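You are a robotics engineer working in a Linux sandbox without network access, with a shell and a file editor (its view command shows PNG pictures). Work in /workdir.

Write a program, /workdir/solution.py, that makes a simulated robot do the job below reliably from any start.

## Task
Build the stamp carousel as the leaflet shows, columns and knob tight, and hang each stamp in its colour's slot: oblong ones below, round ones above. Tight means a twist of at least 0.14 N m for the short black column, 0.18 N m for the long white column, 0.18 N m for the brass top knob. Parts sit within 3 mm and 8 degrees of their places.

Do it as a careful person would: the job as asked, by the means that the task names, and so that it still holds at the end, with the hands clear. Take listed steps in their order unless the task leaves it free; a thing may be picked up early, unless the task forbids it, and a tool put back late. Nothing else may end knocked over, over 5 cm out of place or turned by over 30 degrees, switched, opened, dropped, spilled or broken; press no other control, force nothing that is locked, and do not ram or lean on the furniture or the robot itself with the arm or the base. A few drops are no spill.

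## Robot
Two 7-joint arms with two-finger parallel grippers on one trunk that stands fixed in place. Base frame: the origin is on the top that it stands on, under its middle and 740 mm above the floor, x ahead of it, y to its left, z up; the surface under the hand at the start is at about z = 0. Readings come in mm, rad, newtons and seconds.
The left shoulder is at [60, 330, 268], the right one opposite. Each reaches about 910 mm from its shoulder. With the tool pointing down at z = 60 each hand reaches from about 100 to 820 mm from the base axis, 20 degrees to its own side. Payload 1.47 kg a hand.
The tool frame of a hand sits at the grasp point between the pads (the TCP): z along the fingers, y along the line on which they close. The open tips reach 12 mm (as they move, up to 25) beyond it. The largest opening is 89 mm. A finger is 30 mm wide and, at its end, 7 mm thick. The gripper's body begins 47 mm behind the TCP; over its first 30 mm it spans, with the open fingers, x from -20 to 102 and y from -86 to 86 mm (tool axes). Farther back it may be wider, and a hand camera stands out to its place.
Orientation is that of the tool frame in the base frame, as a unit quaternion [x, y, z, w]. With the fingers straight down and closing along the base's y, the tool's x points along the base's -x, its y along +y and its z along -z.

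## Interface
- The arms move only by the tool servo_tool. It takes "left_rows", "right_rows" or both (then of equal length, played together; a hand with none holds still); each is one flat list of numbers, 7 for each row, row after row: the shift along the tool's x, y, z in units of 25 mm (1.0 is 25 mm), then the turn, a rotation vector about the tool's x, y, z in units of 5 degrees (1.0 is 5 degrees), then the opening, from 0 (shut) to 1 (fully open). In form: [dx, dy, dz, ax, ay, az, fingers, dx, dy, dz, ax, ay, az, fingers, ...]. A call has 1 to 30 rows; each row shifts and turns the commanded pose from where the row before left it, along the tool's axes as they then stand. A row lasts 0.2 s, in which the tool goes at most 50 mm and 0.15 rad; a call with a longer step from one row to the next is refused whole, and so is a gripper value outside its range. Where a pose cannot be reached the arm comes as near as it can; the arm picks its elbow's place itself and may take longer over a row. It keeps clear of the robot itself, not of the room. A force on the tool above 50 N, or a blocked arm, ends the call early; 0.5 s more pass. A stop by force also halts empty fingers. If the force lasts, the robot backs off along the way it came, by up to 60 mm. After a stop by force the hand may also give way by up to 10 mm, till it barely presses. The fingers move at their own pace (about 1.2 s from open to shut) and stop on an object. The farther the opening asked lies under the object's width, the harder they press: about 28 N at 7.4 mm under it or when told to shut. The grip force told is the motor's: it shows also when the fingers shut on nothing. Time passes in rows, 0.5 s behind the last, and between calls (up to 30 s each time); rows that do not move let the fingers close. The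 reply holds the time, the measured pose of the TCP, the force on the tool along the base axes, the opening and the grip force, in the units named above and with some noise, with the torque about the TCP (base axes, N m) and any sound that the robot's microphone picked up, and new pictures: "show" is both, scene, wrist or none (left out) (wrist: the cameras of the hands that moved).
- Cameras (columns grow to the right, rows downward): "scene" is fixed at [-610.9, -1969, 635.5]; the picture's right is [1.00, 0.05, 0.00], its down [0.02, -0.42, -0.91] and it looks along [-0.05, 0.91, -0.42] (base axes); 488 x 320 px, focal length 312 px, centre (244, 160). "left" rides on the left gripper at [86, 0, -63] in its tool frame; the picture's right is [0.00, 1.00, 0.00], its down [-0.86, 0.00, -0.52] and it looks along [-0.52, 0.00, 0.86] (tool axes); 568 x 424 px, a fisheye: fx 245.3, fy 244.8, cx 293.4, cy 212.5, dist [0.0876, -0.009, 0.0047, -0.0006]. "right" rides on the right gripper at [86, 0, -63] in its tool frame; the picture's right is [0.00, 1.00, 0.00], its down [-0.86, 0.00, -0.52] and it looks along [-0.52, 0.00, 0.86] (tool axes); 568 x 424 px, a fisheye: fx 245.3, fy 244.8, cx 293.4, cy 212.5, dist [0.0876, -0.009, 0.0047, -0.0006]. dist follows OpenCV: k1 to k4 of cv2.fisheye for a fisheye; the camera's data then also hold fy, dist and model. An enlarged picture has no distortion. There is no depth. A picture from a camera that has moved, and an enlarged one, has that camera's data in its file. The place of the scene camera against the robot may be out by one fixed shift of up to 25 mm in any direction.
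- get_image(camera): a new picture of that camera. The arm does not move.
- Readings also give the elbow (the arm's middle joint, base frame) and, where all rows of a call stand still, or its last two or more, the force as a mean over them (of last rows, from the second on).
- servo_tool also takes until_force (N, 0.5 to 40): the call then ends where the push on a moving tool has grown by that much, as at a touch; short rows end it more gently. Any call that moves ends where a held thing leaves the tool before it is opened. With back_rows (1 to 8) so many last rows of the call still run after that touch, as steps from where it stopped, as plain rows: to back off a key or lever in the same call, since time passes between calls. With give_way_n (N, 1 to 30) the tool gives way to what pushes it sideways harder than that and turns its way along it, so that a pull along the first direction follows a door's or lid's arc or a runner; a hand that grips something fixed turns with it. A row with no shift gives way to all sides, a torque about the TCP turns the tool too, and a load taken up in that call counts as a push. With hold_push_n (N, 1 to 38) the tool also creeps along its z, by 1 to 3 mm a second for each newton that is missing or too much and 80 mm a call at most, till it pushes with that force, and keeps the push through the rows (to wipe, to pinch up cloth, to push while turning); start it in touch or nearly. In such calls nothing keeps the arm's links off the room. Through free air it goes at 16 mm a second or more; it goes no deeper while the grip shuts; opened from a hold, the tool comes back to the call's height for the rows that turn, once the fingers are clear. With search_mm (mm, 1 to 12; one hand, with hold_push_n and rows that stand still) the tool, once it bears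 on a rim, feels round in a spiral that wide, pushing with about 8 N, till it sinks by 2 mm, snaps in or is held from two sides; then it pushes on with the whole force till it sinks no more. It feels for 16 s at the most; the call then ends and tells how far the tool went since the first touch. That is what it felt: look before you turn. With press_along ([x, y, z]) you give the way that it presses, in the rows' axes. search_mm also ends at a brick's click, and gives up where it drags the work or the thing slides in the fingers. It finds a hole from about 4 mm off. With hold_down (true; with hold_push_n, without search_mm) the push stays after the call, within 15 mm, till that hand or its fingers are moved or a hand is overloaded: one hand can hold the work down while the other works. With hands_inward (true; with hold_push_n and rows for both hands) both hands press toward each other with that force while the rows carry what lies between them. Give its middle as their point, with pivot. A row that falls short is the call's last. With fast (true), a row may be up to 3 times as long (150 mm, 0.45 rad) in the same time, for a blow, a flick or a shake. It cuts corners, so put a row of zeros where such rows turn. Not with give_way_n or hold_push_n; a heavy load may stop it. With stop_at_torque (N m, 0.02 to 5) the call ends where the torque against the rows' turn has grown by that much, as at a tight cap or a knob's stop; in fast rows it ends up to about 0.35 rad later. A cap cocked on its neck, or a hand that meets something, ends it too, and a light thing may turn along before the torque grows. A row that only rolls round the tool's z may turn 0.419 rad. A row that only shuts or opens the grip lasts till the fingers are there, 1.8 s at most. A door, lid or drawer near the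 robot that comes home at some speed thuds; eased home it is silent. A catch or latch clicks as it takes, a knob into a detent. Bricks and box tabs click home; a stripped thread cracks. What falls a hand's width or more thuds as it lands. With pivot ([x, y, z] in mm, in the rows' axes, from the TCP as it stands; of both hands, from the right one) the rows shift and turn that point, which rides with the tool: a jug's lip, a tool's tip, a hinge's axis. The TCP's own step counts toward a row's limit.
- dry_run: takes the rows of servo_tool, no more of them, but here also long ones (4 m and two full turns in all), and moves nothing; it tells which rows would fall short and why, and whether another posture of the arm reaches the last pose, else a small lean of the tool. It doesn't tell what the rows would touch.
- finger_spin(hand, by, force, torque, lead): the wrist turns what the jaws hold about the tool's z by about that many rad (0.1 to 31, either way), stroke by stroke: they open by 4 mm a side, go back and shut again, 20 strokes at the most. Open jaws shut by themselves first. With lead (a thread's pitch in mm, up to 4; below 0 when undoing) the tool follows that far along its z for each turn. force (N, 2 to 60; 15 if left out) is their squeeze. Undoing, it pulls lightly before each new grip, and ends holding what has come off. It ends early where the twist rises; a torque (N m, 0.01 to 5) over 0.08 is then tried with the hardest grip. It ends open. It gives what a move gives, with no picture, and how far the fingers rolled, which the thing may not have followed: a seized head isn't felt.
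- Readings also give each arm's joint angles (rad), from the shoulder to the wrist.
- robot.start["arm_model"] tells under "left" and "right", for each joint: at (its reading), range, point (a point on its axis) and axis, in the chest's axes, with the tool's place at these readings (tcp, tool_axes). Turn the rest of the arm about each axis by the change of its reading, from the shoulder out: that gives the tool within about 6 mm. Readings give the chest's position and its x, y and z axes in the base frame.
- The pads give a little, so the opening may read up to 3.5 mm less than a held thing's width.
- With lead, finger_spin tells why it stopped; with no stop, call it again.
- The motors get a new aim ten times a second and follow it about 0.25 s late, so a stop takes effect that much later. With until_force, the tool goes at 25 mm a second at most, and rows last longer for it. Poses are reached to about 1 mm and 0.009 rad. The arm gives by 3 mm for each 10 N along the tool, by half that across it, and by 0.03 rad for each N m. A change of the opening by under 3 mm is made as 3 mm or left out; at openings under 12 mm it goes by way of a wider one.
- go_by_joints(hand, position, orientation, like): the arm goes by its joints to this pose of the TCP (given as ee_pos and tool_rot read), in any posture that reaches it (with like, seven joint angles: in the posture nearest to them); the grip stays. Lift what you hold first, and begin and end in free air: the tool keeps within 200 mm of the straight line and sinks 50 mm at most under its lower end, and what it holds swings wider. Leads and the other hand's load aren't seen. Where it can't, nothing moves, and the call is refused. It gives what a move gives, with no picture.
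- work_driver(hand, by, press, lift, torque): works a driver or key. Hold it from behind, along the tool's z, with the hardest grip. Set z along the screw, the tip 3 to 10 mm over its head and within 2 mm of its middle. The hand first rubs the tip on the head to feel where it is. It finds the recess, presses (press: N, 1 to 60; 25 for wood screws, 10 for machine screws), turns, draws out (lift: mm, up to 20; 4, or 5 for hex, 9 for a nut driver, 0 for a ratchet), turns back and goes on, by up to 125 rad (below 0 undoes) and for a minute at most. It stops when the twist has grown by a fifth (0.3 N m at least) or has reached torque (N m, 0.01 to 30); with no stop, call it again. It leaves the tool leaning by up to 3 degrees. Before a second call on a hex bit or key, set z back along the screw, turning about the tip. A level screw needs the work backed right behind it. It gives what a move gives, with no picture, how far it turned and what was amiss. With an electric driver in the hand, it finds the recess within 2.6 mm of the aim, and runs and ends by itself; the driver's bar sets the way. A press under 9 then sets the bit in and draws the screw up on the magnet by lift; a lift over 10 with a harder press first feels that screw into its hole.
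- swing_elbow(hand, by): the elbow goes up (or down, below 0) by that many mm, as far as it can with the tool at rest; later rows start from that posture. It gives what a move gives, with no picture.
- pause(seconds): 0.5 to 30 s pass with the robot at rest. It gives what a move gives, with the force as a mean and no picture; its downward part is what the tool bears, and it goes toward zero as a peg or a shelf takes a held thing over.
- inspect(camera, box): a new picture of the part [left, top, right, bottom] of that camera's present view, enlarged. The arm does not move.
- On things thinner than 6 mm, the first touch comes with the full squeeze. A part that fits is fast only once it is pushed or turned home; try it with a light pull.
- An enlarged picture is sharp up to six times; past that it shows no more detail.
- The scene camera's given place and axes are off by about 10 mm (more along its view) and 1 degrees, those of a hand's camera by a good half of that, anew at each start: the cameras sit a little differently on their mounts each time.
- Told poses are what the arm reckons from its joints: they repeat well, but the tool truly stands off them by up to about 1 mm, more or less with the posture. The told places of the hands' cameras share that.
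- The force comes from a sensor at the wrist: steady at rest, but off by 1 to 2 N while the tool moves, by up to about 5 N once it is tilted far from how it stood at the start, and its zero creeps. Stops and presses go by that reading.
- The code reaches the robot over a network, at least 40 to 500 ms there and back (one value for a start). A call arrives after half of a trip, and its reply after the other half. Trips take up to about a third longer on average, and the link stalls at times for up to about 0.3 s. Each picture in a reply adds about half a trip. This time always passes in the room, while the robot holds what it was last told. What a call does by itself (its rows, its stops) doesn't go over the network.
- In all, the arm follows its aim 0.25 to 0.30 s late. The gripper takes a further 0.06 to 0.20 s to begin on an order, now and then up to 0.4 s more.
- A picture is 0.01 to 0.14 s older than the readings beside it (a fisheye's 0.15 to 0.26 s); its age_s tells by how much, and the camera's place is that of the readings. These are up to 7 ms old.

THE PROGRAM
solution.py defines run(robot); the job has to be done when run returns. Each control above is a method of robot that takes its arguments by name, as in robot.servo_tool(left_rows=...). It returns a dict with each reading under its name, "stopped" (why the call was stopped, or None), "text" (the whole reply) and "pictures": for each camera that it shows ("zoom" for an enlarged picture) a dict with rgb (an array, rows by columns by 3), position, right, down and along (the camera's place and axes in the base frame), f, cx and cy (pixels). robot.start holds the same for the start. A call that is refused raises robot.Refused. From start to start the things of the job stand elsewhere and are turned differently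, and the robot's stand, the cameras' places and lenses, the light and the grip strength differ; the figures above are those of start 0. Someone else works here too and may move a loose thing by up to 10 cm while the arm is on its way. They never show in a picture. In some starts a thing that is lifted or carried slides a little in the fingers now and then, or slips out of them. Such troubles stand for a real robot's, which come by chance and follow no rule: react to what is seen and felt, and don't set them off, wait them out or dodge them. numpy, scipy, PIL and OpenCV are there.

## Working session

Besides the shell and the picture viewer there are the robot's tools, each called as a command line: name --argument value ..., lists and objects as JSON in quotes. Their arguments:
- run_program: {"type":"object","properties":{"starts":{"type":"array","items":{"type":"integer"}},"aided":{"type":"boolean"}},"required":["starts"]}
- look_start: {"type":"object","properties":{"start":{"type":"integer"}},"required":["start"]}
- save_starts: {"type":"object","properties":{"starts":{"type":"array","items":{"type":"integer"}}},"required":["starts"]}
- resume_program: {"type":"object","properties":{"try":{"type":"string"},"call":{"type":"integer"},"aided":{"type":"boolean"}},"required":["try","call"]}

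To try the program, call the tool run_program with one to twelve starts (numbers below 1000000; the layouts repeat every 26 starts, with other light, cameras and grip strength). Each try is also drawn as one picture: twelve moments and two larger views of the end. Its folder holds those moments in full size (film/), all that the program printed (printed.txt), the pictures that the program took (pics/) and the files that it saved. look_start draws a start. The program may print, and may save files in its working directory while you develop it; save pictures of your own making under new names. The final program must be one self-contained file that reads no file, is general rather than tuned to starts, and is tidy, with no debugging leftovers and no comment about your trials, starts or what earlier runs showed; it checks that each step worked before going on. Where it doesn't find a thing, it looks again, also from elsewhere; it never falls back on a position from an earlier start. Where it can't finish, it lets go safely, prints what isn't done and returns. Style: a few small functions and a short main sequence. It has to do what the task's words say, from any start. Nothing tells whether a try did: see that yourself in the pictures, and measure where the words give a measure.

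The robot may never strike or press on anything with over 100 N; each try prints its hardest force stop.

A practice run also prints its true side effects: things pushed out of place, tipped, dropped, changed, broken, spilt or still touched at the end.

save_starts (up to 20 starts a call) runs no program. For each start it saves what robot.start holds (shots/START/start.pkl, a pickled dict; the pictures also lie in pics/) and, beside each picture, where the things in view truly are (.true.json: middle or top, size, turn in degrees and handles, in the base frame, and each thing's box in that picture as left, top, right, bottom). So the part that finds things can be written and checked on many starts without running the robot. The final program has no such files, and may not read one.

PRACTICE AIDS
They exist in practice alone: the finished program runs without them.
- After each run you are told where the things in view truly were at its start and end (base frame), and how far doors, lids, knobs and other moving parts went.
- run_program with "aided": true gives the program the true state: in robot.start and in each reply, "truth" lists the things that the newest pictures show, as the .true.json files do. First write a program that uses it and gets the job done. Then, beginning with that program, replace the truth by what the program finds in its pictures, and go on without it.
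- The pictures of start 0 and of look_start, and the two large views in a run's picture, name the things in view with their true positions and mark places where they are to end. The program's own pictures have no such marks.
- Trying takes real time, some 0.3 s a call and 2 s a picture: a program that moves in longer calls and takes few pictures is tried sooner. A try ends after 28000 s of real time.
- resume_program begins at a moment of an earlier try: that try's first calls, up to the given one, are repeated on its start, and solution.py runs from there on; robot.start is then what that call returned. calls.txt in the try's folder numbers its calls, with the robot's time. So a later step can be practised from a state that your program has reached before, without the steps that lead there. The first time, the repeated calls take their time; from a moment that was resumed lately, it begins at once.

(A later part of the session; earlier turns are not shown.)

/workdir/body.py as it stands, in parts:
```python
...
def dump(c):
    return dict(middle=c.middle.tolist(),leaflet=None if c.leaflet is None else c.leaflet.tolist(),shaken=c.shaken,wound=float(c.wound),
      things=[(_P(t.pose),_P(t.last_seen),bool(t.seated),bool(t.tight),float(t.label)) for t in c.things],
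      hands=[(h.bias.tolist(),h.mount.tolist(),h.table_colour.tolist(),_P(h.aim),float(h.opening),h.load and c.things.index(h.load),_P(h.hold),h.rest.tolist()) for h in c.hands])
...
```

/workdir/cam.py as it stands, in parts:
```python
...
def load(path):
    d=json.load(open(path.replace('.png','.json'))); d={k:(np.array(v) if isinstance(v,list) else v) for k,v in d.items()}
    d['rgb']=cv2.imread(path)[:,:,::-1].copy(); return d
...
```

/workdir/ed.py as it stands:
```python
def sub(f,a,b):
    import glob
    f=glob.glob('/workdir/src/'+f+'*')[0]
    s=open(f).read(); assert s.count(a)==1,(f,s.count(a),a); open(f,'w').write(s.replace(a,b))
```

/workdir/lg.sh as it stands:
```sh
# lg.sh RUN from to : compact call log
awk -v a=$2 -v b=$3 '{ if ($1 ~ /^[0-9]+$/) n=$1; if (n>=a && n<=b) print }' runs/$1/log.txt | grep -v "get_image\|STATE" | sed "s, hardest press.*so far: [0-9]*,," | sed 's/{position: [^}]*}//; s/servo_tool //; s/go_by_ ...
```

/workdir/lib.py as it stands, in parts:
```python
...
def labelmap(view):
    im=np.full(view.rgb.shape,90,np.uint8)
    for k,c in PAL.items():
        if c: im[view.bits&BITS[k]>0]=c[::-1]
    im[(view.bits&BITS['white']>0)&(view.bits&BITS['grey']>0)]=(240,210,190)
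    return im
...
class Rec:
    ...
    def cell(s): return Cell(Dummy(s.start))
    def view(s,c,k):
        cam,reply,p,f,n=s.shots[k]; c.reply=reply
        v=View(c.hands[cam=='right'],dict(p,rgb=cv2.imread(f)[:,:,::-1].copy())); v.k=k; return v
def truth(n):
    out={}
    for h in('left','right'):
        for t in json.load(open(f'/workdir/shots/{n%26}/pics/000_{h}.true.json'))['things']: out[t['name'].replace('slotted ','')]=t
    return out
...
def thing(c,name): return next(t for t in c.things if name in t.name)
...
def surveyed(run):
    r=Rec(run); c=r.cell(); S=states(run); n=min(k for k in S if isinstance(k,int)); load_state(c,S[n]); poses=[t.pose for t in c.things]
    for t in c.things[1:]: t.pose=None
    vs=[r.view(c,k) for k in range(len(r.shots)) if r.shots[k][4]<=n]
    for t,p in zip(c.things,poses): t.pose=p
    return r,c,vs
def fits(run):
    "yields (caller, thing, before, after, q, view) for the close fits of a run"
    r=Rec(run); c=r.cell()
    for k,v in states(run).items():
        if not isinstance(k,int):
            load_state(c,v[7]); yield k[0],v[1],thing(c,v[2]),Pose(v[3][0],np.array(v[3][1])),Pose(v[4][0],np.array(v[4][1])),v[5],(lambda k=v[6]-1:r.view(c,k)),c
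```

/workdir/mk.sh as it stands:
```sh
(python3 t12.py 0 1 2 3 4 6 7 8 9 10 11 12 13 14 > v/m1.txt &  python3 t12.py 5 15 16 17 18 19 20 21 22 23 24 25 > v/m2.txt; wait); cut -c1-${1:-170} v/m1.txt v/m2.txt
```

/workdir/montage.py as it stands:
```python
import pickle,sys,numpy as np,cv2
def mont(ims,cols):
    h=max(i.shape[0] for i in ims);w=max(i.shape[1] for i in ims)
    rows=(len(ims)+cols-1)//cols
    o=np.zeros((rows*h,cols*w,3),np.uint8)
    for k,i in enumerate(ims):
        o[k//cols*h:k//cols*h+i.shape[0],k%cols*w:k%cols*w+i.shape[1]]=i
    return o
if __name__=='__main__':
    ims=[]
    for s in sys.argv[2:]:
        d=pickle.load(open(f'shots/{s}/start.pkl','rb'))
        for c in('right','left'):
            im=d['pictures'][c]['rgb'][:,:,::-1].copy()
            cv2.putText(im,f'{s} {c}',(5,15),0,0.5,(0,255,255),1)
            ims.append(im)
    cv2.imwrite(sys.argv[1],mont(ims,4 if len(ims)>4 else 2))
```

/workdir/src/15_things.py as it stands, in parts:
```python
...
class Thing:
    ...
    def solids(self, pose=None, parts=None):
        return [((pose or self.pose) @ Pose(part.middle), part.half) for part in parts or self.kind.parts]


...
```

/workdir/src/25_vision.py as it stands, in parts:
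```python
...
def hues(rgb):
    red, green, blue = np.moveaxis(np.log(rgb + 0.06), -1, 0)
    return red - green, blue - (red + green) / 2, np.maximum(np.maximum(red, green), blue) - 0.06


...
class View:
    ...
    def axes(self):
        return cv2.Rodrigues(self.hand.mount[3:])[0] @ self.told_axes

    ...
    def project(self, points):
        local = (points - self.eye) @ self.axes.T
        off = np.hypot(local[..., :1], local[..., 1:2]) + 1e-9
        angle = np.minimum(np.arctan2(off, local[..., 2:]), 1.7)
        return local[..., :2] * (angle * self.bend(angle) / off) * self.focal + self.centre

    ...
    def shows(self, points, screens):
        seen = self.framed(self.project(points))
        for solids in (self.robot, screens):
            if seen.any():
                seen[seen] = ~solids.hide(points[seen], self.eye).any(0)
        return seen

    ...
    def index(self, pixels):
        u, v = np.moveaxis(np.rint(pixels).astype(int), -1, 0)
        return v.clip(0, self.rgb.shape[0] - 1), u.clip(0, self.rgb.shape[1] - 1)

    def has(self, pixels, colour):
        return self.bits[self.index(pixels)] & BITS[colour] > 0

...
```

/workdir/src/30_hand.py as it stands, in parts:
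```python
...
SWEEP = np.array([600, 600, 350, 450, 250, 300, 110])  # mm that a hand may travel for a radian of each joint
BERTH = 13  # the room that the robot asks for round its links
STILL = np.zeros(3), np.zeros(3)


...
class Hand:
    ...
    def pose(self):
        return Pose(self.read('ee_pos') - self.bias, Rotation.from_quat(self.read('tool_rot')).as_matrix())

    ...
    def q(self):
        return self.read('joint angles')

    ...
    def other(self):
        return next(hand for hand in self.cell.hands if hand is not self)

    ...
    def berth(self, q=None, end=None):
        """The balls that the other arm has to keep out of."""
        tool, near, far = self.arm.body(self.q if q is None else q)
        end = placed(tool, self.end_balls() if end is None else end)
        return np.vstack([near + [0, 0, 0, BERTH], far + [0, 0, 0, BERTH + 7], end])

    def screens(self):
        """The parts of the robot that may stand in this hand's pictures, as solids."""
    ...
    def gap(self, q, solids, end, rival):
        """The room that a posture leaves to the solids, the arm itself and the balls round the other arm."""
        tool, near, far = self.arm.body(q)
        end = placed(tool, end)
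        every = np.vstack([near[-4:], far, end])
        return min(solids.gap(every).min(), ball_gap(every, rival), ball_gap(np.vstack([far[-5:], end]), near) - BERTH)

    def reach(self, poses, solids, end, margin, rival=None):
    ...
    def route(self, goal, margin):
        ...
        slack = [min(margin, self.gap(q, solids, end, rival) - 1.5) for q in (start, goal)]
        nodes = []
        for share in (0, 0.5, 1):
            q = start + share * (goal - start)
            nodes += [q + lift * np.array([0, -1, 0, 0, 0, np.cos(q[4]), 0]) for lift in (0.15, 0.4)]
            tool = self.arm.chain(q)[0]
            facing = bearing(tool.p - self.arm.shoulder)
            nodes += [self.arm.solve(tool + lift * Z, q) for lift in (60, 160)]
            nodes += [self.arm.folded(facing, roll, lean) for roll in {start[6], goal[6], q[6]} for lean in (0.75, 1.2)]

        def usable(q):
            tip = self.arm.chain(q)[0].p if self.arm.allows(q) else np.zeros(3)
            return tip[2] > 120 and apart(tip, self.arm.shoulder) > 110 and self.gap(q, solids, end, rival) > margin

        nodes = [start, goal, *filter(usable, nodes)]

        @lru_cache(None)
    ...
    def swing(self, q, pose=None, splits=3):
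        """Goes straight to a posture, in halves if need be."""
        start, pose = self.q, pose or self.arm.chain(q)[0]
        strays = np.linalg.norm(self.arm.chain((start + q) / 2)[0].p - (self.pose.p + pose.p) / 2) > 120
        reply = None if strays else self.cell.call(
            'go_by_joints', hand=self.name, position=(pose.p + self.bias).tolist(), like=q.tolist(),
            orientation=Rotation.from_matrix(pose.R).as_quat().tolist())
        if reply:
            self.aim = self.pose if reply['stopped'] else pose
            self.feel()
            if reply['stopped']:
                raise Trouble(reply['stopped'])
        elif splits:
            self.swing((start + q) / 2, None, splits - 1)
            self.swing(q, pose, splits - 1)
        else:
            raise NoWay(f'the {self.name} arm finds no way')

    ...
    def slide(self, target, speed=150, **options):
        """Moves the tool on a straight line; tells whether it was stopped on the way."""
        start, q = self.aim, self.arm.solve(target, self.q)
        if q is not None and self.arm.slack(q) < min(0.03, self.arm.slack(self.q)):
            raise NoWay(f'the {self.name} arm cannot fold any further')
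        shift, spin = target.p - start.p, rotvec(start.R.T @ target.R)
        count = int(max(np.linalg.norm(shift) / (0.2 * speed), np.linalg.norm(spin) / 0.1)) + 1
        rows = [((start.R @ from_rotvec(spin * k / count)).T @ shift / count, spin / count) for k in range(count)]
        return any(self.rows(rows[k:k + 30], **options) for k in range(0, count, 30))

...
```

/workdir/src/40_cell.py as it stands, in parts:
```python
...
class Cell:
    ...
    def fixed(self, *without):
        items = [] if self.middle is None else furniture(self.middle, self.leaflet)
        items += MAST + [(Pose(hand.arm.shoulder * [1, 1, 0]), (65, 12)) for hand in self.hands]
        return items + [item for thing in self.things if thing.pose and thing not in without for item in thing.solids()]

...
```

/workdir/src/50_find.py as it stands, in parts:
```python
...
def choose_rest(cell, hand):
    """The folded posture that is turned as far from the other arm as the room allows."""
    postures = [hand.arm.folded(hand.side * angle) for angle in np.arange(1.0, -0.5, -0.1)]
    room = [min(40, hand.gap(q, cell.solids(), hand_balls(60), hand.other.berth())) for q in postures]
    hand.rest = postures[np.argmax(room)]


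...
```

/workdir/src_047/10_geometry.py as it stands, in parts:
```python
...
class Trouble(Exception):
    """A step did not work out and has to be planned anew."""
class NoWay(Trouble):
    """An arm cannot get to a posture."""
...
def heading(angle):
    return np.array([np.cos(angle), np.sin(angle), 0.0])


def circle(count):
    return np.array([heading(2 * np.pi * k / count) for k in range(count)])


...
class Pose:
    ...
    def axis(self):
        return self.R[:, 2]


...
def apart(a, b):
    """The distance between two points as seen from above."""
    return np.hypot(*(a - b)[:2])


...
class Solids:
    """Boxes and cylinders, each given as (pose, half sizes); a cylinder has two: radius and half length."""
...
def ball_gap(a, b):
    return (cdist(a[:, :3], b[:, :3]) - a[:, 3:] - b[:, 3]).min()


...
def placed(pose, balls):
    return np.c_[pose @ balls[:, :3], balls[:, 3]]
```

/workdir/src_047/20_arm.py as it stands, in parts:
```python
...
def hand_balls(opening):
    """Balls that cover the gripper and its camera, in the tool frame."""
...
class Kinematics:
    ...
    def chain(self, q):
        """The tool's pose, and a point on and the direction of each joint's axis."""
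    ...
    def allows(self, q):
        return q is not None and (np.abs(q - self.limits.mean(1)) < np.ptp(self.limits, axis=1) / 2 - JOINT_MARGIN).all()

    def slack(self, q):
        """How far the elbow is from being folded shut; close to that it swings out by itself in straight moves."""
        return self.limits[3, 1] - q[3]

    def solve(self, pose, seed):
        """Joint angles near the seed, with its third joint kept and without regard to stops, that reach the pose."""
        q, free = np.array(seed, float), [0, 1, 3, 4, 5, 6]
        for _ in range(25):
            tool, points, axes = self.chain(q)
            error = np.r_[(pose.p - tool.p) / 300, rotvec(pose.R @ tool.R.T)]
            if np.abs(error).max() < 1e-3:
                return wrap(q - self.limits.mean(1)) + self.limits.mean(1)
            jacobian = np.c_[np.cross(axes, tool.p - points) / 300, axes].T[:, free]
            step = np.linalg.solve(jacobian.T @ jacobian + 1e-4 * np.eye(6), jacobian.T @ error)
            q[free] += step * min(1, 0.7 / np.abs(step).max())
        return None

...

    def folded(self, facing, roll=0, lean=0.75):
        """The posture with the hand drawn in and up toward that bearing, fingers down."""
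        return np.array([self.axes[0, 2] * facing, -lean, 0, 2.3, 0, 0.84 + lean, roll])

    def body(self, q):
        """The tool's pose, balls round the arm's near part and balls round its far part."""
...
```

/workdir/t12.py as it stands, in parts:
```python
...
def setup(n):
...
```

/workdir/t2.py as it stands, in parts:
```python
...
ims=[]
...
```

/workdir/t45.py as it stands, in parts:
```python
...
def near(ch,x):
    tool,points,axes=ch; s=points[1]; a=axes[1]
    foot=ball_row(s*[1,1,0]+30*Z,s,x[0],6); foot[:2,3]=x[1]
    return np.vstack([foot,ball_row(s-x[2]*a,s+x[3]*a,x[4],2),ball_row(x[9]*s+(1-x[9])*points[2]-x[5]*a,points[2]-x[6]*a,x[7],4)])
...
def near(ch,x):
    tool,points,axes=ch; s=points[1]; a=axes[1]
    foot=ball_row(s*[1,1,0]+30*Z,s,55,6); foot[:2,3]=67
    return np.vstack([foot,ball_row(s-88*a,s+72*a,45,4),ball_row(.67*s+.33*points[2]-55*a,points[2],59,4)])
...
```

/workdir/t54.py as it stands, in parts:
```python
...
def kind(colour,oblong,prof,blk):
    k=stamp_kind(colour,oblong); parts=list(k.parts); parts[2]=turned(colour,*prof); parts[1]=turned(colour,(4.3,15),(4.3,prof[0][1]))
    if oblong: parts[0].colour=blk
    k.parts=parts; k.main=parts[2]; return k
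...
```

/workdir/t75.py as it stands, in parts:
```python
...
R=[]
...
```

```bash
cd /workdir && cat mock.py t12.py | head -120
```

```text
from lib import *
class Mock:
    """kinematics only"""
    class Refused(Exception): pass
    def __init__(s,n):
        s.start=pickle.load(open(f'/workdir/shots/{n}/start.pkl','rb')); s.r=dict(s.start); s.moves=0
        s.arm={h:Kinematics(s.start['arm_model'][h],np.array(s.start['chest position'])) for h in('left','right')}
    def pose(s,h): return Pose(s.r[h+'_ee_pos'],Rotation.from_quat(s.r[h+'_tool_rot']).as_matrix())
    def put(s,h,pose,q):
        s.r=dict(s.r); s.r.update({h+'_ee_pos':pose.p,h+'_tool_rot':Rotation.from_matrix(pose.R).as_quat(),h+'_joint angles':q,'stopped':None,'text':''})
    def go_by_joints(s,hand,position,orientation,like):
        s.r['t']+=1.3+np.abs(np.array(like)-s.r[hand+'_joint angles']).max()*.9; s.moves+=1
        s.put(hand,Pose(position,Rotation.from_quat(orientation).as_matrix()),np.array(like)); return s.r
    def pause(s,seconds): s.r['t']+=seconds; return s.r
    def servo_tool(s,**k):
        for h in('left','right'):
            if h+'_rows' in k:
                p=s.pose(h); q=np.array(s.r[h+'_joint angles'])
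                for row in np.reshape(k[h+'_rows'],(-1,7)):
                    p=p.nudged(row[:3]*25,np.radians(row[3:6]*5)); q2=s.arm[h].solve(p,q); s.r['t']+=.2
                    for d in (.15,-.15,.3,-.3):
                        if q2 is None: q2=s.arm[h].solve(p,q+[-d,0,d,0,0,0,0])
                    if q2 is None: s.short=getattr(s,'short',0)+1; os.environ.get('V') and print('mock: row out of reach',h,p.p,q.round(2))
                    else: q=q2
                s.put(h,p,q); s.r[h+'_grip_width']=row[6]*88.8; s.r['t']+=.7
        return s.r
# planner mock over layouts:  t12.py [layouts...]   env SEED, V
from mock import *
import sys,lib
BASES={0:(320,168),1:(317,112),2:(320,111),3:(317,110),4:(322,115),5:(167,160),6:(320,15),7:(320,18),8:(317,10),9:(322,110),10:(318,108),11:(275,160),12:(322,12),13:(320,-92),14:(320,10),15:(323,9),16:(322,8),17:(322,108),18:(318,164),19:(322,70),20:(320,113),21:(272,160),22:(278,56),23:(322,113),24:(320,-95),25:(320,116)}
G=lib.__dict__; Hand.look=lambda s:None; V=os.environ.get('V'); SEED=int(os.environ.get('SEED',0))
for f in('review','check_target','check_hold','check_carousel','find_carousel','check_all'): G[f]=lambda *a:None
def fitted(cell,hand,tool):
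    for s in way_in(hand.load)[1:]+[0]: hand.slide(tool+s)
    w=hand.width; hand.load.tight=True; hand.give_up_load(); hand.grip(w+10)
G['hang']=G['screw_on']=G['slip_on']=fitted
def foc(cell,views,t): t.seated=True; return True
G['lose']=lambda t:None; G['find_on_carousel']=foc; G['missing']=lambda *a:False
def close_on(s,thing,pose,width,excess=3,f=Hand.close_on):
    s.cell.robot.held[s.name]=width; f(s,thing,pose,width)
Hand.close_on=close_on
def servo(s,f=Mock.servo_tool,**k):
    r=f(s,**k)
    for h in('left','right'):
        if h+'_rows' in k and k[h+'_rows'][-1]==0: r[h+"_grip_width"]=s.held.get(h,32)
    return r
Mock.servo_tool=servo
LOG=[]
def logged(name,text):
    f=G[name]
    def g(*a): LOG.append(text(*a)); V and print(LOG[-1]); return f(*a)
    G[name]=g
short=lambda t:''.join(w[:2] for w in t.name.split()[:2])
def desc(c,p):
    lean=np.degrees(np.arccos(min(1,-p.tool().axis[2]))); play=(p.opening-p.width)/2
    return f"{p.hand.name[0].upper()}{short(p.thing)}"+(f'/l{lean:.0f}' if lean>2 else '')+(f'/p{play:.0f}' if play<8 else '')
logged('take',desc); logged('set_down',lambda c,h:'DOWN'); logged('hand_over',lambda c,h,*a:'>')
G['print']=lambda *a,**k:(LOG.append('!'+a[0][14:50]) if a and str(a[0]).startswith('Try') else __builtins__.print(*a,**k))
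def found(n):
    f=sorted(glob.glob(f'/workdir/found/{n}.pkl')); return pickle.load(open(f[0],'rb')) if f else {}
def setup(n):
    rng=np.random.default_rng(100*SEED+n); m=Mock(n); m.held={}; c=Cell(m); T=truth(n); F=found(n)
    for hand in c.hands:
        foot = hand.arm.shoulder * [1, 1, 0]
        b=bearing(hand.pose.p - foot); hand.slide(Pose(foot + 290 * heading(max(b,0) if hand.side>0 else b) + 360 * Z, hand.pose.R))
    A=pickle.load(open(f'/workdir/found/all{n}.pkl','rb')) if os.path.exists(f'/workdir/found/all{n}.pkl') else ({},np.array([*BASES[n%26],0.]),np.array([*BASES[n%26],0.])+[219,-20,0])
    c.middle=A[1]; c.base.pose=Pose(c.middle)
    for h in c.hands: choose_rest(c,h)
    c.leaflet=A[2]
    for t in c.things[1:]:
        t.label=2
        if t.name in A[0]: t.pose=Pose(*A[0][t.name])
        elif t.name in T and 'column' not in t.name and 'knob' not in t.name:
            t.pose=upright([*T[t.name]['centre'][:2],0],np.radians(T[t.name]['yaw']-(90 if 'oblong' in t.name else 0)))
        elif t.name in F: t.pose=Pose(*F[t.name])
    def scatter(t,draw):
        while True:
            t.pose=None; p=draw(); b=placed(p,t.kind.balls)
            if Solids(c.fixed()[1:]+[(c.base.pose,(100,50))]).gap(b).min()>22 and min(apart(p.p,h.arm.shoulder) for h in c.hands)>105 and p.p[0]>c.middle[0]-300: t.pose=p; return
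    for t in c.lost(): scatter(t,lambda:upright(c.middle+[rng.uniform(-230,220),rng.uniform(-50,330) if 'stamp' not in t.name else rng.uniform(-400,0),0],rng.uniform(0,7))@t.kind.rests[0])
    if SEED>=10:
        for k in rng.choice(np.arange(1,20),3,replace=False):
            t=c.things[k]; p0=t.pose.p*[1,1,0]; scatter(t,lambda:upright(p0+[*rng.uniform(-70,70,2),0],rng.uniform(0,7))@t.kind.rests[rng.integers(len(t.kind.rests))])
    return m,c
if __name__=='__main__':
  for n in map(int,sys.argv[1:] or range(26)):
    m,c=setup(n); LOG.clear(); t0=time.time()
    attempt(c,make_room); c.shaken=False; build(c); attempt(c,leave)
    o=[x for k,x in enumerate(LOG) if '/' in x or x[0]=='!' or x=='DOWN' or LOG[k+1:k+2]==['DOWN']]
    o=[x for k,x in enumerate(o) if x not in o[max(0,k-2):k] or x=='DOWN'][:14]
    print(n,'OK' if all(t.seated for t in c.things) else 'FAIL '+next(t.name for t in c.things if not t.seated),getattr(m,'short',''),m.moves,round(m.r['t']),'%.0fs'%(time.time()-t0),' '.join(o),flush=True)
```

```bash
cd /workdir && cat > t85.py <<'E'
from t12 import *
seen=set()
for n in range(26):
    m,c=setup(n); key=tuple((c.middle[:2]/25).round())
    if key in seen: continue
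    seen.add(key); c.leaflet=None; S=Solids(c.fixed(*c.things))
    for h in c.hands:
        for lean in (0.75,0.95) :
            print(n,c.middle[:2].round(),h.name[0],lean,' '.join('%3.0f'%min(99,h.gap(h.arm.folded(h.side*a,0,lean),S,hand_balls(60),h.other.berth()+[0,0,900,0])) for a in np.arange(-.6,1.01,.1)))
k=c.hands[0].arm
for lean in (.7,.75,.85,.95,1.05,1.2):
    t,p,_=k.chain(k.folded(0,0,lean)); print(lean,(p[4]-k.shoulder).round(),(t.p-k.shoulder).round(),t.axis.round(2).tolist())
E
python3 t85.py
```

```text
0 [318. 161.] l 0.75  99  99  99  99  99  99  99  99  99  99  99  99  99  99  99  88  76
0 [318. 161.] l 0.95  99  99  99  99  99  99  99  99  99  99  99  99  99  99  83  63  45
0 [318. 161.] r 0.75  99  99  86  69  54  42  19  -6 -10 -31 -63 -75 -58 -37 -14  11  39
0 [318. 161.] r 0.95  99  99  99  91  76  64  58  43  16 -10 -25 -14   0  16  34  55  45
1 [317. 112.] l 0.75  99  99  99  99  99  99  99  99  99  99  99  99  99  99  97  75  55
1 [317. 112.] l 0.95  99  99  99  99  99  99  99  99  99  99  99  99  99  99  83  62  45
1 [317. 112.] r 0.75  99  99  99  99  95  80  67  43  20  10 -14 -44 -59 -39 -16   9  37
1 [317. 112.] r 0.95  99  99  99  99  99  99  89  80  65  39  14  -7  -2  14  33  53  45
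5 [169. 160.] l 0.75  99  99  99  99  99  99  99  99  99  99  99  99  99  99  99  88  76
5 [169. 160.] l 0.95  99  99  99  99  99  99  99  99  99  99  99  99  99  99  83  63  45
5 [169. 160.] r 0.75  46  56  51  40  29  15  -3 -21 -38 -54 -74 -95 -121 -148 -164 -139 -111
5 [169. 160.] r 0.95  46  42  39  32  20   8  -3 -14 -24 -32 -47 -59 -82 -103 -116 -95 -74
6 [317.  11.] l 0.75  49  58  69  81  95  99  99  99  99  99  95  75  48  21  -4 -26 -46
6 [317.  11.] l 0.95  23  36  51  68  86  99  99  99  99  99  99  99  88  66  47  29  13
6 [317.  11.] r 0.75  99  99  99  99  99  99  99  99  99  99  82  57  28   1 -15   9  37
6 [317.  11.] r 0.95  99  99  99  99  99  99  99  99  99  99  99  91  71  58  55  61  45
11 [270. 161.] l 0.75  99  99  99  99  99  99  99  99  99  99  99  99  99  99  99  88  76
11 [270. 161.] l 0.95  99  99  99  99  99  99  99  99  99  99  99  99  99  99  83  62  45
11 [270. 161.] r 0.75  99  90  71  52  34  16   1 -10 -30 -41 -63 -93 -107 -86 -63 -38 -10
11 [270. 161.] r 0.95  92  82  72  64  57  39  22  12   8 -10 -36 -59 -49 -33 -14   6  28
13 [318. -89.] l 0.75 -51 -42 -31 -19  -5   9  25  41  31  15  -6 -26 -52 -79 -104 -126 -146
13 [318. -89.] l 0.95 -78 -64 -49 -33 -15   5  25  46  45  36  22   8 -13 -34 -54 -71 -87
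13 [318. -89.] r 0.75  99  99  99  99  99  99  99  99  99  99  99  99  99  99  77  63  63
13 [318. -89.] r 0.95  99  99  99  99  99  99  99  99  99  99  99  99  99  99  83  63  45
16 [319.  13.] l 0.75  51  60  71  83  96  99  99  99  99  99  96  76  50  23  -2 -24 -44
16 [319.  13.] l 0.95  24  38  53  69  87  99  99  99  99  99  99  99  89  68  48  31  15
16 [319.  13.] r 0.75  99  99  99  99  99  99  99  99  99  97  81  55  26  -1 -13  12  39
16 [319.  13.] r 0.95  99  99  99  99  99  99  99  99  99  99  99  89  70  58  55  62  45
17 [318. 113.] l 0.75  99  99  99  99  99  99  99  99  99  99  99  99  99  99  98  76  56
17 [318. 113.] l 0.95  99  99  99  99  99  99  99  99  99  99  99  99  99  99  83  62  45
17 [318. 113.] r 0.75  99  99  99  99  95  80  67  42  19  11 -15 -45 -58 -38 -15  11  38
17 [318. 113.] r 0.95  99  99  99  99  99  99  89  80  64  38  13  -6  -0  16  34  54  45
19 [319.  62.] l 0.75  99  99  99  99  99  99  99  99  99  99  99  99  99  72  48  25   6
19 [319.  62.] l 0.95  74  87  99  99  99  99  99  99  99  99  99  99  99  99  83  63  45
19 [319.  62.] r 0.75  99  99  99  99  99  99  99  93  69  50  36   5 -24 -36 -13  12  40
19 [319.  62.] r 0.95  99  99  99  99  99  99  99  99  99  88  63  40  25  23  35  56  45
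22 [269.  61.] l 0.75  99  99  99  99  99  99  99  99  99  99  99  99  98  71  46  24   4
22 [269.  61.] l 0.95  73  86  99  99  99  99  99  99  99  99  99  99  99  99  83  63  45
22 [269.  61.] r 0.75  99  99  99  99  99  99  97  81  67  46  24   5 -22 -49 -64 -38 -11
22 [269.  61.] r 0.95  99  99  99  99  99  99  99  99  88  77  64  40  17  -4 -14   5  27
0.7 [196.   0. 325.] [272.   0.  79.] [0.0, 0.0, -1.0]
0.75 [180.   0. 335.] [256.   0.  88.] [0.0, 0.0, -1.0]
0.85 [145.  -0. 351.] [222.   0. 104.] [0.0, 0.0, -1.0]
0.95 [109.  -0. 364.] [186.   0. 117.] [0.0, 0.0, -1.0]
1.05 [ 73.  -0. 373.] [149.   0. 126.] [0.0, 0.0, -1.0]
1.2 [ 16.  -0. 380.] [ 92.   0. 133.] [0.0, 0.0, -1.0]
```

```bash
cd /workdir && cat > e.py <<'E'
from ed import sub
sub('20','''    def solve(self, pose, seed):''','''    def ahead(self, q):
        """How far the wrist is ahead of the first axis; over or behind it, the robot may choose another posture."""
        return (self.chain(q)[1][4] - self.shoulder) @ heading(self.axes[0, 2] * q[0])

    def solve(self, pose, seed):''')
sub('20','def folded(self, facing, roll=0, lean=0.75):','def folded(self, facing, roll=0, lean=0.9):')
sub('30','''BERTH = 13  # the room that the robot asks for round its links
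''','''BERTH = 13  # the room that the robot asks for round its links
LEEWAY = 18  # extra room between the links and the furniture, as the elbow picks its own place
''')
sub('30','''        end = placed(tool, end)
        every = np.vstack([near[-4:], far, end])
        return min(solids.gap(every).min(), ball_gap(every, rival), ball_gap(np.vstack([far[-5:], end]), near) - BERTH)
''','''        links, end = np.vstack([near[-4:], far]), placed(tool, end)
        return min(solids.gap(np.vstack([links + [0, 0, 0, LEEWAY], end])).min(),
                   ball_gap(np.vstack([links, end]), rival), ball_gap(np.vstack([far[-5:], end]), near) - BERTH)

    def strain(self, q):
        """By how much a posture falls short of the room that the elbow needs in a straight move."""
        elbow = self.arm.body(q)[2][:5]
        return max(0, 8 - self.cell.solids().gap(elbow).min(), 300 * (0.03 - self.arm.slack(q)))
''')
sub('30','for lean in (0.75, 1.2)]','for lean in (0.75, 1)]')
sub('30','''            tip = self.arm.chain(q)[0].p if self.arm.allows(q) else np.zeros(3)
            return tip[2] > 120 and apart(tip, self.arm.shoulder) > 110 and self.gap(q, solids, end, rival) > margin
''','''            return (self.arm.allows(q) and self.arm.ahead(q) > 85 and self.arm.chain(q)[0].p[2] > 120
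                    and self.gap(q, solids, end, rival) > margin)
''')
sub('30','''                raise Trouble(reply['stopped'])
''','''                raise Trouble(reply['stopped'])
            if np.abs(self.q - q).max() > 0.9:
                raise NoWay(f'the {self.name} arm has taken another posture')
''')
sub('30','''        if q is not None and self.arm.slack(q) < min(0.03, self.arm.slack(self.q)):
            raise NoWay(f'the {self.name} arm cannot fold any further')
''','''        if q is not None and self.strain(q) > self.strain(self.q) + 0.5:
            raise NoWay(f'there is no room for the {self.name} elbow')
''')
sub('50','''    """The folded posture that is turned as far from the other arm as the room allows."""
    postures = [hand.arm.folded(hand.side * angle) for angle in np.arange(1.0, -0.5, -0.1)]
    room = [min(40, hand.gap(q, cell.solids(), hand_balls(60), hand.other.berth())) for q in postures]
    hand.rest = postures[np.argmax(room)]
''','''    """The folded posture that is swung as far from the other arm as it can be without passing a narrow spot."""
    postures = [hand.arm.folded(hand.side * angle) for angle in np.linspace(-0.5, 0.6, 12)]
    room = [min(35, hand.gap(q, cell.solids(), hand_balls(60), hand.other.berth())) for q in postures]
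    roomy = np.flatnonzero(np.array(room) == max(room))
    hand.rest = postures[next(k for k in roomy if k + 1 not in roomy)]
''')
E
python3 e.py && (sh mk.sh 170 > v/mk.txt 2>&1 &) ; grep -n "purple" runs/051_start227/log.txt | cut -c1-200; grep -n "take purple" -B2 -A16 runs/051_start227/log.txt | grep -v STATE | cut -c1-150
```

```text
52:# search purple oblong stamp [ 300.9 -134.1    0. ] ax[0. 0. 1.] yaw 19 lab 3.3 0.59* 0.59* 0.58 0.58 0.57 0.57 0.57 0.57 0.57 0.57 0.56 0.56 0.51 0.51 0.50 0.50 0.48 0.48
516:# == take purple oblong stamp right at [ 300.9 -134.1    0. ] open 40 hold axis [0.0, 0.0, -1.0] d -0
521:# fit check_target purple oblong stamp q0.81 d[ 0.5 -0.7  0. ] w[0.  0.  1.1] at[ 301.4 -134.8    0. ]
525:# fit check_target purple oblong stamp q0.73 d[0.3 0.2 0. ] w[ 0.   0.  -0.6] at[ 301.7 -134.6    0. ]
529:# == seat purple oblong stamp right
533:# fit check_hold purple oblong stamp q0.70 d[ 0.  -0.1  0. ] w[0. 0. 1.] at[207.6  64.3  90.8]
542:# == check_seat purple oblong stamp
545:# fit find_on_carousel purple oblong stamp q0.74 d[-1.6  0.2 -0.5] w[0.  0.  1.6] at[242.5  64.   45.5]
862:# fit check_all purple oblong stamp q0.58 d[-0.5 -1.1  0. ] w[0. 0. 0.] at[243.4  66.7  46. ]
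514-# fit find_on_carousel blue oblong stamp q0.87 d[ 0.5  0.1 -0.5] w[0.  0.  1.2] at[265.1 116.2  45.5]
516:# == take purple oblong stamp right at [ 300.9 -134.1    0. ] open 40 hold axis [0.0, 0.0, -1.0] d -0
517-443 969.1 go_by_joints L {position: [238.3,513.4,356.1]} p[237.9,513.9,356.6] F[-0.1,0.1,0.4] T[0.0,0.0,-0.01] w30.7 dq0.02 j[-0.82,-0.75,0.01,2.3
518-444 970.4 servo_tool R {n: 1,d: [0.0,0.0,0.0],o: 40} p[306.0,-406.4,356.4] F[0.2,-0.2,0.1] T[0.04,0.03,0.02] w39.7
519-445 972.4 go_by_joints R {position: [302.4,-134.6,110.0]} p[302.3,-135.0,109.8] F[0.2,-0.3,0.4] T[0.04,0.02,0.02] w39.7 dq0.02 j[0.66,-0.35,0.02,2
520-447  get_image R  pic89
521-# fit check_target purple oblong stamp q0.81 d[ 0.5 -0.7  0. ] w[0.  0.  1.1] at[ 301.4 -134.8    0. ]
522-448 974.9 servo_tool R {n: 1,d: [0.2,0.8,0.0],o: 40,w: [0.0,0.0,-1.0]} p[302.6,-134.7,109.8] F[0.3,-0.2,0.3] T[0.03,0.03,0.02] w39.7
523-449 977.2 servo_tool R {until_force: 3,n: 2,d: [0.0,0.0,41.0],o: 40} p[303.3,-135.3,69.5] F[0.5,0.0,0.3] T[0.02,0.07,0.02] w39.7
524-451  get_image R  pic90
525-# fit check_target purple oblong stamp q0.73 d[0.3 0.2 0. ] w[ 0.   0.  -0.6] at[ 301.7 -134.6    0. ]
526-452 980.3 servo_tool R {n: 1,d: [0.0,0.0,0.0],o: 0} p[303.1,-135.3,68.6] F[0.4,-0.1,0.5] T[0.05,0.04,0.03] w22.0
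527-453 981.8 servo_tool R {n: 4,d: [0.0,0.0,-85.0],o: 0} p[302.9,-135.7,154.2] F[0.3,-0.2,-0.2] T[0.03,0.04,0.02] w22.0
529-# == seat purple oblong stamp right
530-454 984.1 go_by_joints R {position: [211.6,-123.3,356.2]} p[211.4,-123.4,356.5] F[0.4,-0.1,0.0] T[0.03,0.04,0.02] w22.0 dq0.01 j[0.93,-0.75,0.0,2.
531-455 986.2 go_by_joints R {position: [209.4,64.2,159.6]} p[209.1,64.8,159.1] F[0.2,-0.5,0.7] T[0.09,0.03,0.02] w22.0 dq0.01 j[1.2,-0.07,0.01,2.33,0
532-457  get_image R  pic91
```

```bash
cd /workdir && sed -n 104,125p lib.py; cat > t86.py <<'E'
# t86.py RUN name : label votes in the survey views
from lib import *
import sys
r,c,vs=surveyed(sys.argv[1]); t=thing(c,sys.argv[2]); S=c.screens(t); ims=[]
vs+=[r.view(c,int(k)-1) for k in sys.argv[3:]]
for v in vs:
    side=np.sign((v.eye-t.pose.p)@t.pose.R[:,0])
    face=t.pose@np.array([(10*side,y,z) for y in np.linspace(-13,13,9) for z in (5.5,8,10.5)]); px=v.project(face)
    size=np.linalg.norm(px[12]-px[14])*min(1,np.linalg.norm(px[1]-px[-2])/10)
    if v.shows(face,S).all() and abs((v.eye-t.pose.p)@t.pose.R[:,0])>30 and size>1:
        print(v.k,side,'size %.1f wood %.2f'%(size,v.has(px,'wood').mean()),'vote %.2f'%(side*(0.6-v.has(px,'wood').mean())*np.clip(size-1,0,4)))
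        m=np.rint(px.mean(0)).astype(int); pad=lambda a:cv2.copyMakeBorder(a,30,30,30,30,0)[m[1]:m[1]+60,m[0]:m[0]+60]
        a,b=[cv2.resize(pad(x),None,fx=4,fy=4,interpolation=cv2.INTER_NEAREST) for x in (np.ascontiguousarray(v.rgb[:,:,::-1]),labelmap(v))]
        for u in px: cv2.circle(b,tuple(np.rint((u-m+30.5)*4).astype(int).tolist()),1,(255,0,255),-1)
        ims.append(np.vstack([a,b]))
cv2.imwrite('v/a.png',np.hstack(ims))
E
python3 t86.py 051_start227 "purple oblong stamp" 89 90
```

```text
def fits(run):
    "yields (caller, thing, before, after, q, view) for the close fits of a run"
    r=Rec(run); c=r.cell()
    for k,v in states(run).items():
        if not isinstance(k,int):
            load_state(c,v[7]); yield k[0],v[1],thing(c,v[2]),Pose(v[3][0],np.array(v[3][1])),Pose(v[4][0],np.array(v[4][1])),v[5],(lambda k=v[6]-1:r.view(c,k)),c
4 1.0 size 1.5 wood 0.96 vote -0.20
5 1.0 size 1.4 wood 1.00 vote -0.16
10 1.0 size 2.6 wood 1.00 vote -0.65
14 1.0 size 1.6 wood 0.56 vote 0.03
16 1.0 size 2.7 wood 0.89 vote -0.49
88 1.0 size 2.9 wood 0.96 vote -0.69
89 1.0 size 4.4 wood 0.56 vote 0.15
```

```bash
cd /workdir && cat >> t86.py <<'E'
S=Solids([i for i in c.fixed(*c.things[1:])]); ims=[]
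for v in vs:
    side=np.sign((v.eye-t.pose.p)@t.pose.R[:,0])
    face=t.pose@np.array([(10*side,y,z) for y in np.linspace(-13,13,9) for z in (5.5,8,10.5)]); px=v.project(face)
    size=np.linalg.norm(px[12]-px[14])*min(1,np.linalg.norm(px[1]-px[-2])/10)
    if v.shows(face,S).all() and abs((v.eye-t.pose.p)@t.pose.R[:,0])>30 and size>1.3:
        print('unscreened',v.k,side,'size %.1f wood %.2f'%(size,v.has(px,'wood').mean()),'vote %.2f'%(side*(0.6-v.has(px,'wood').mean())*np.clip(size-1,0,4)))
        m=np.rint(px.mean(0)).astype(int); pad=lambda a:cv2.copyMakeBorder(a,30,30,30,30,0)[m[1]:m[1]+60,m[0]:m[0]+60]
        a,b=[cv2.resize(pad(x),None,fx=3,fy=3,interpolation=cv2.INTER_NEAREST) for x in (np.ascontiguousarray(v.rgb[:,:,::-1]),labelmap(v))]
        for u in px: cv2.circle(b,tuple(np.rint((u-m+30.5)*3).astype(int).tolist()),0,(255,0,255),-1)
        ims.append(np.vstack([a,b]))
cv2.imwrite('v/a.png',np.hstack(ims))
E
python3 t86.py 051_start227 "purple oblong stamp" 89 90 | grep unscr
```

```text
unscreened 4 1.0 size 1.5 wood 0.96 vote -0.20
unscreened 5 1.0 size 1.4 wood 1.00 vote -0.16
unscreened 9 1.0 size 5.2 wood 0.00 vote 2.40
unscreened 10 1.0 size 2.6 wood 1.00 vote -0.65
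unscreened 14 1.0 size 1.6 wood 0.56 vote 0.03
unscreened 16 1.0 size 2.7 wood 0.89 vote -0.49
unscreened 17 1.0 size 5.0 wood 0.00 vote 2.40
unscreened 88 1.0 size 2.9 wood 0.96 vote -0.69
unscreened 89 1.0 size 4.4 wood 0.56 vote 0.15
```

View /workdir/v/a.png

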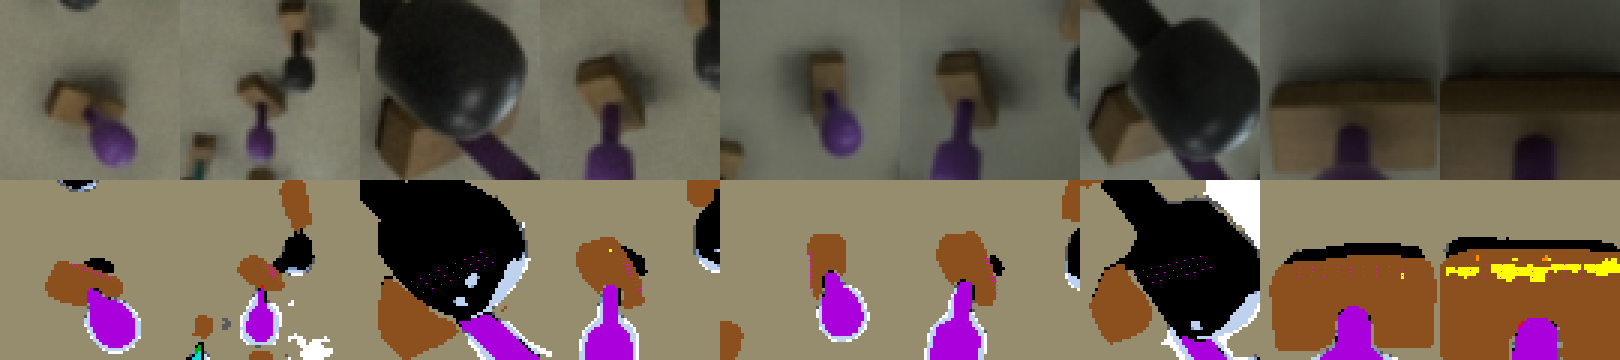

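```bash
cd /workdir && cat > t87.py <<'E'
from lib import *
import sys,re
out=[]
for d in sorted(glob.glob('runs/04[67]*')+glob.glob('runs/051*')):
    run=d[5:]; n=int(run.split('start')[1]); T=truth(n)
    r,c,vs=surveyed(run)
    def note(kind,v,t,pose):
        if t.name not in T or apart(np.array(T[t.name]['centre']),pose.p)>8 or pose.axis[2]<.9: return
        right=np.cos(np.radians(T[t.name]['yaw']-90)-pose.yaw)
        if abs(right)<.9: return
        side=np.sign((v.eye-pose.p)@pose.R[:,0])
        face=pose@np.array([(10*side,y,z) for y in np.linspace(-13,13,9) for z in (5.5,8,10.5)]); px=v.project(face)
        size=np.linalg.norm(px[12]-px[14])*min(1,np.linalg.norm(px[1]-px[-2])/10)
        if v.shows(face,c.screens(t)).all() and abs((v.eye-pose.p)@pose.R[:,0])>30 and size>1:
            warm=(v.has(px,'wood')|v.has(px,'yellow')|v.has(px,'orange')).mean()
            cool=np.median(hues(v.rgb[v.index(px)]/v.table_colour)[1])
            out.append((run,t.name,kind,v.k,side*np.sign(right),size,v.has(px,'wood').mean(),warm,cool))
    for t in c.things:
        if t.kind.labels and t.pose:
            for v in vs: note('survey',v,t,t.pose)
    for k,caller,t,a,b,q,view,c in fits(run):
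        if caller=='check_target' and t.kind.labels and q>.3: note('pick',view(),t,b)
pickle.dump(out,open('v/lab.pkl','wb'))
E
python3 t87.py; cat > t88.py <<'E'
from lib import *
O=pickle.load(open('v/lab.pkl','rb')); np.set_printoptions(precision=2)
for kind in('survey','pick'):
  for lo,hi in((1,1.5),(1.5,2),(2,3),(3,4),(4,99)):
    for lab in(1,-1):
        A=np.array([o[5:] for o in O if o[2]==kind and o[4]==lab and lo<=o[5]<hi])
        if len(A): P=[0,2,10,50,90,98,100]; print(kind,lo,'label' if lab>0 else 'wood ',len(A),'wood',np.percentile(A[:,1],P),'warm',np.percentile(A[:,2],P),'cool',np.percentile(A[:,3],P))
E
python3 t88.py; cat v/mk.txt
```

```text
survey 1 label 176 wood [0.   0.   0.   0.04 0.37 0.81 1.  ] warm [0.   0.   0.   0.04 0.37 0.81 1.  ] cool [-0.28 -0.23 -0.16 -0.08 -0.02 -0.    0.02]
survey 1 wood  187 wood [0.   0.06 0.33 0.96 1.   1.   1.  ] warm [0.   0.06 0.33 0.96 1.   1.   1.  ] cool [-0.6  -0.48 -0.44 -0.29 -0.13 -0.09 -0.04]
survey 1.5 label 237 wood [0.   0.   0.   0.04 0.37 0.71 1.  ] warm [0.   0.   0.   0.04 0.37 0.71 1.  ] cool [-0.24 -0.2  -0.16 -0.08 -0.03  0.    0.03]
survey 1.5 wood  298 wood [0.   0.22 0.54 1.   1.   1.   1.  ] warm [0.   0.22 0.56 1.   1.   1.   1.  ] cool [-0.63 -0.55 -0.49 -0.39 -0.17 -0.1  -0.05]
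survey 2 label 135 wood [0.   0.   0.   0.   0.04 0.36 0.59] warm [0.   0.   0.   0.   0.04 0.36 0.59] cool [-0.19 -0.15 -0.11 -0.05  0.02  0.04  0.05]
survey 2 wood  180 wood [0.19 0.52 0.81 1.   1.   1.   1.  ] warm [0.19 0.58 0.85 1.   1.   1.   1.  ] cool [-0.63 -0.56 -0.5  -0.39 -0.23 -0.16 -0.09]
survey 3 label 20 wood [0.   0.   0.   0.   0.16 0.93 0.93] warm [0.   0.   0.   0.   0.16 0.93 0.93] cool [-0.23 -0.21 -0.11 -0.06 -0.    0.    0.  ]
survey 3 wood  35 wood [0.04 0.06 0.19 1.   1.   1.   1.  ] warm [0.04 0.06 0.19 1.   1.   1.   1.  ] cool [-0.56 -0.54 -0.49 -0.41 -0.11 -0.07 -0.07]
survey 4 label 88 wood [0.   0.   0.   0.   0.   0.04 0.11] warm [0.   0.   0.   0.   0.   0.04 0.11] cool [-0.11 -0.1  -0.08 -0.03  0.02  0.03  0.04]
survey 4 wood  92 wood [0.   0.51 0.93 1.   1.   1.   1.  ] warm [0.   0.51 0.93 1.   1.   1.   1.  ] cool [-0.58 -0.52 -0.46 -0.37 -0.25 -0.13 -0.02]
pick 1.5 label 1 wood [0. 0. 0. 0. 0. 0. 0.] warm [0. 0. 0. 0. 0. 0. 0.] cool [-0.01 -0.01 -0.01 -0.01 -0.01 -0.01 -0.01]
pick 1.5 wood  3 wood [0.78 0.78 0.81 0.93 0.93 0.93 0.93] warm [0.78 0.78 0.81 0.93 0.93 0.93 0.93] cool [-0.24 -0.24 -0.23 -0.2  -0.2  -0.2  -0.2 ]
pick 2 label 131 wood [0.   0.   0.   0.   0.   0.07 0.3 ] warm [0.   0.   0.   0.   0.   0.07 0.3 ] cool [-0.14 -0.13 -0.09 -0.02  0.02  0.04  0.06]
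pick 2 wood  3 wood [0.96 0.96 0.96 0.96 0.99 1.   1.  ] warm [0.96 0.96 0.97 1.   1.   1.   1.  ] cool [-0.51 -0.5  -0.46 -0.24 -0.23 -0.22 -0.22]
pick 3 label 34 wood [0.   0.   0.   0.   0.04 0.12 0.15] warm [0.   0.   0.   0.   0.04 0.12 0.15] cool [-0.16 -0.15 -0.12 -0.03  0.03  0.04  0.05]
pick 4 label 165 wood [0.   0.   0.   0.   0.11 0.26 0.3 ] warm [0.   0.   0.   0.   0.11 0.26 0.3 ] cool [-0.16 -0.14 -0.1  -0.02  0.03  0.05  0.07]
pick 4 wood  5 wood [0.56 0.59 0.73 1.   1.   1.   1.  ] warm [1. 1. 1. 1. 1. 1. 1.] cool [-0.58 -0.56 -0.51 -0.38 -0.35 -0.34 -0.34]
```

```bash
cd /workdir && cat v/mk.txt; cat >> t88.py <<'E'
tot={}
for o in O:
    if o[2]=='survey': tot[o[:2]]=tot.get(o[:2],0)+o[4]*(0.55-o[7])*np.clip(o[5]-1,0,4)
v=np.sort(list(tot.values())); print(len(v),v[:30],np.percentile(v,[25,50,75]))
E
python3 t88.py | tail -3; sh lg.sh 051_start212 500 640 | grep "^#\|TOUCH\|spin" | cut -c1-190
```

```text
pick 4 label 165 wood [0.   0.   0.   0.   0.11 0.26 0.3 ] warm [0.   0.   0.   0.   0.11 0.26 0.3 ] cool [-0.16 -0.14 -0.1  -0.02  0.03  0.05  0.07]
pick 4 wood  5 wood [0.56 0.59 0.73 1.   1.   1.   1.  ] warm [1. 1. 1. 1. 1. 1. 1.] cool [-0.58 -0.56 -0.51 -0.38 -0.35 -0.34 -0.34]
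195 [0.   0.04 0.18 0.21 0.21 0.22 0.22 0.28 0.3  0.4  0.44 0.51 0.54 0.57 0.57 0.64 0.74 0.76 0.76 0.77 0.78 0.8  0.83 0.9  0.93 0.94 0.99 1.08 1.23 1.23] [1.66 3.65 5.87]
# fit check_target brass knob q0.78 d[2.5 2.5 0. ] w[0. 0. 0.] at[442.6 249.7   0. ]
# fit check_target brass knob q0.75 d[0.8 0.9 0. ] w[0. 0. 0.] at[443.4 250.6   0. ]
# !! Trying again:the brass knob slipped out of the fingers.
# == back_off 
# == locate brass knob
# search brass knob [493.1 105.4   0. ] ax[0. 0. 1.] yaw 0 lab 0.0 0.60* 0.60 0.57 0.56 0.56 0.56 0.55 0.54 0.53
# == take brass knob left at [493.1 105.4   0. ] open 50 hold axis [0.0, 0.0, -1.0] d 138
# fit check_target brass knob q0.59 d[-2.9  2.   0. ] w[0. 0. 0.] at[490.2 107.4   0. ]
# fit check_target brass knob q0.63 d[ 0.7 -0.5  0. ] w[0. 0. 0.] at[490.9 106.9   0. ]
# == seat brass knob left
# fit check_hold brass knob q0.63 d[ 0.4 -0.1  8.7] w[ 0.1  4.5 -0. ] at[314.7 105.6 233.4]
# fit check_carousel small disc q0.43 d[1.1 0.7 0. ] w[ 0.   0.  -0.2] at[313.9 107.5 176. ]
# == set_down brass knob left
# fit check_hold brass knob q0.68 d[ 0. -0.  0.] w[ 0. -0.  0.] at[167.4 -41.   85.1]
544 1087.7 L {uf:3,n:15,d:[2.2,-0.0,27.9],o:0} p[168.1,-42.9,46.8] F[-0.5,-0.1,-0.2] w23.2 TOUCH13
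# == take brass knob right at [167.6 -40.8   0. ] open 50 hold axis [-0.0, 0.0, -1.0] d -79
# fit check_target brass knob q0.61 d[-1.5  3.8  0. ] w[-0.  0.  0.] at[166.1 -37.    0. ]
# fit check_target brass knob q0.49 d[0.2 0.4 0. ] w[-0.  0.  0.] at[166.3 -36.7   0. ]
# == seat brass knob right
# fit check_hold brass knob q0.61 d[-1.4  0.  -0.9] w[ 0.  12.6  0. ] at[314.4 109.6 243.5]
# fit check_carousel small disc q0.55 d[0.8 0.6 0. ] w[0.  0.  0.2] at[313.6 107.4 176. ]
# == set_down brass knob right
# fit check_hold brass knob q0.55 d[ 0.  -0.1  0. ] w[-0.  0. -0.] at[142.5 -15.9  84.7]
568 1124.3 R {uf:3,n:15,d:[6.2,-0.0,27.3],o:0} p[144.6,-9.5,36.9] F[-0.2,-0.7,0.9] w32.0 TOUCH13
# == take brass knob right at [142.6 -15.8   0. ] open 50 hold axis [-0.0, -0.0, -1.0] d -79
# fit check_target brass knob q0.62 d[ 0. -3.  0.] w[-0. -0. -0.] at[142.6 -18.7   0. ]
# fit check_target brass knob q0.52 d[-0.1 -1.   0. ] w[-0. -0. -0.] at[142.5 -19.8   0. ]
# == seat brass knob right
# fit check_hold brass knob q0.58 d[0. 0. 0.] w[-0.  0. -0.] at[313.  106.6 241.8]
# fit check_carousel small disc q0.57 d[0.8 0.6 0. ] w[0.  0.  0.3] at[313.6 107.3 176. ]
587 1148.8 R {uf:3,n:10,d:[0.1,0.0,15.0],o:0} p[314.3,110.3,235.7] F[-0.2,-0.4,0.8] w32.0 TOUCH7
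590 1155.4 R {uf:3,n:10,d:[0.0,-0.1,15.0],o:0} p[314.0,110.2,235.5] F[-0.4,-1.2,1.0] w32.0 TOUCH8
594 1178.4 R {uf:3,n:10,d:[-0.1,0.0,15.0],o:0} p[307.5,105.6,235.4] F[-0.2,-0.9,0.8] w32.0 TOUCH5
# !! Trying again:the brass knob does not go into its place.
# == back_off 
# == find_carousel 
# fit settle small disc q0.60 d[0.4 0.5 0. ] w[0.  0.  0.2] at[313.2 107.3 176. ]
# fit find_carousel large disc q0.67 d[0.  0.2 0. ] w[0.  0.  0.6] at[313.2 107.5  86. ]
# fit find_carousel small disc q0.60 d[-0.  -0.2  0. ] w[ 0.   0.  -0.6] at[313.2 107.3 176. ]
# == seat brass knob right
# fit check_hold brass knob q0.47 d[0. 0. 0.] w[-0.   0.  -0.1] at[313.9 106.5 242.3]
# fit check_carousel small disc q0.61 d[ 0.6 -0.   0. ] w[0.  0.  0.2] at[313.8 107.3 176. ]
620 1233.6 R {uf:3,n:10,d:[0.1,0.0,15.0],o:0} p[314.2,110.4,237.9] F[-0.2,-1.0,-0.8] w31.6 TOUCH5
623 1240.1 R {uf:3,n:10,d:[0.1,-0.1,15.0],o:0} p[314.3,110.7,237.9] F[-0.5,-1.1,0.8] w31.6 TOUCH8
627 1263.2 R {uf:3,n:10,d:[0.0,-0.0,15.0],o:0} p[309.2,111.0,233.5] F[-0.2,-1.2,0.9] w31.6 TOUCH5
# !! Trying again:the brass knob does not go into its place.
# == back_off 
# == find_carousel 
```

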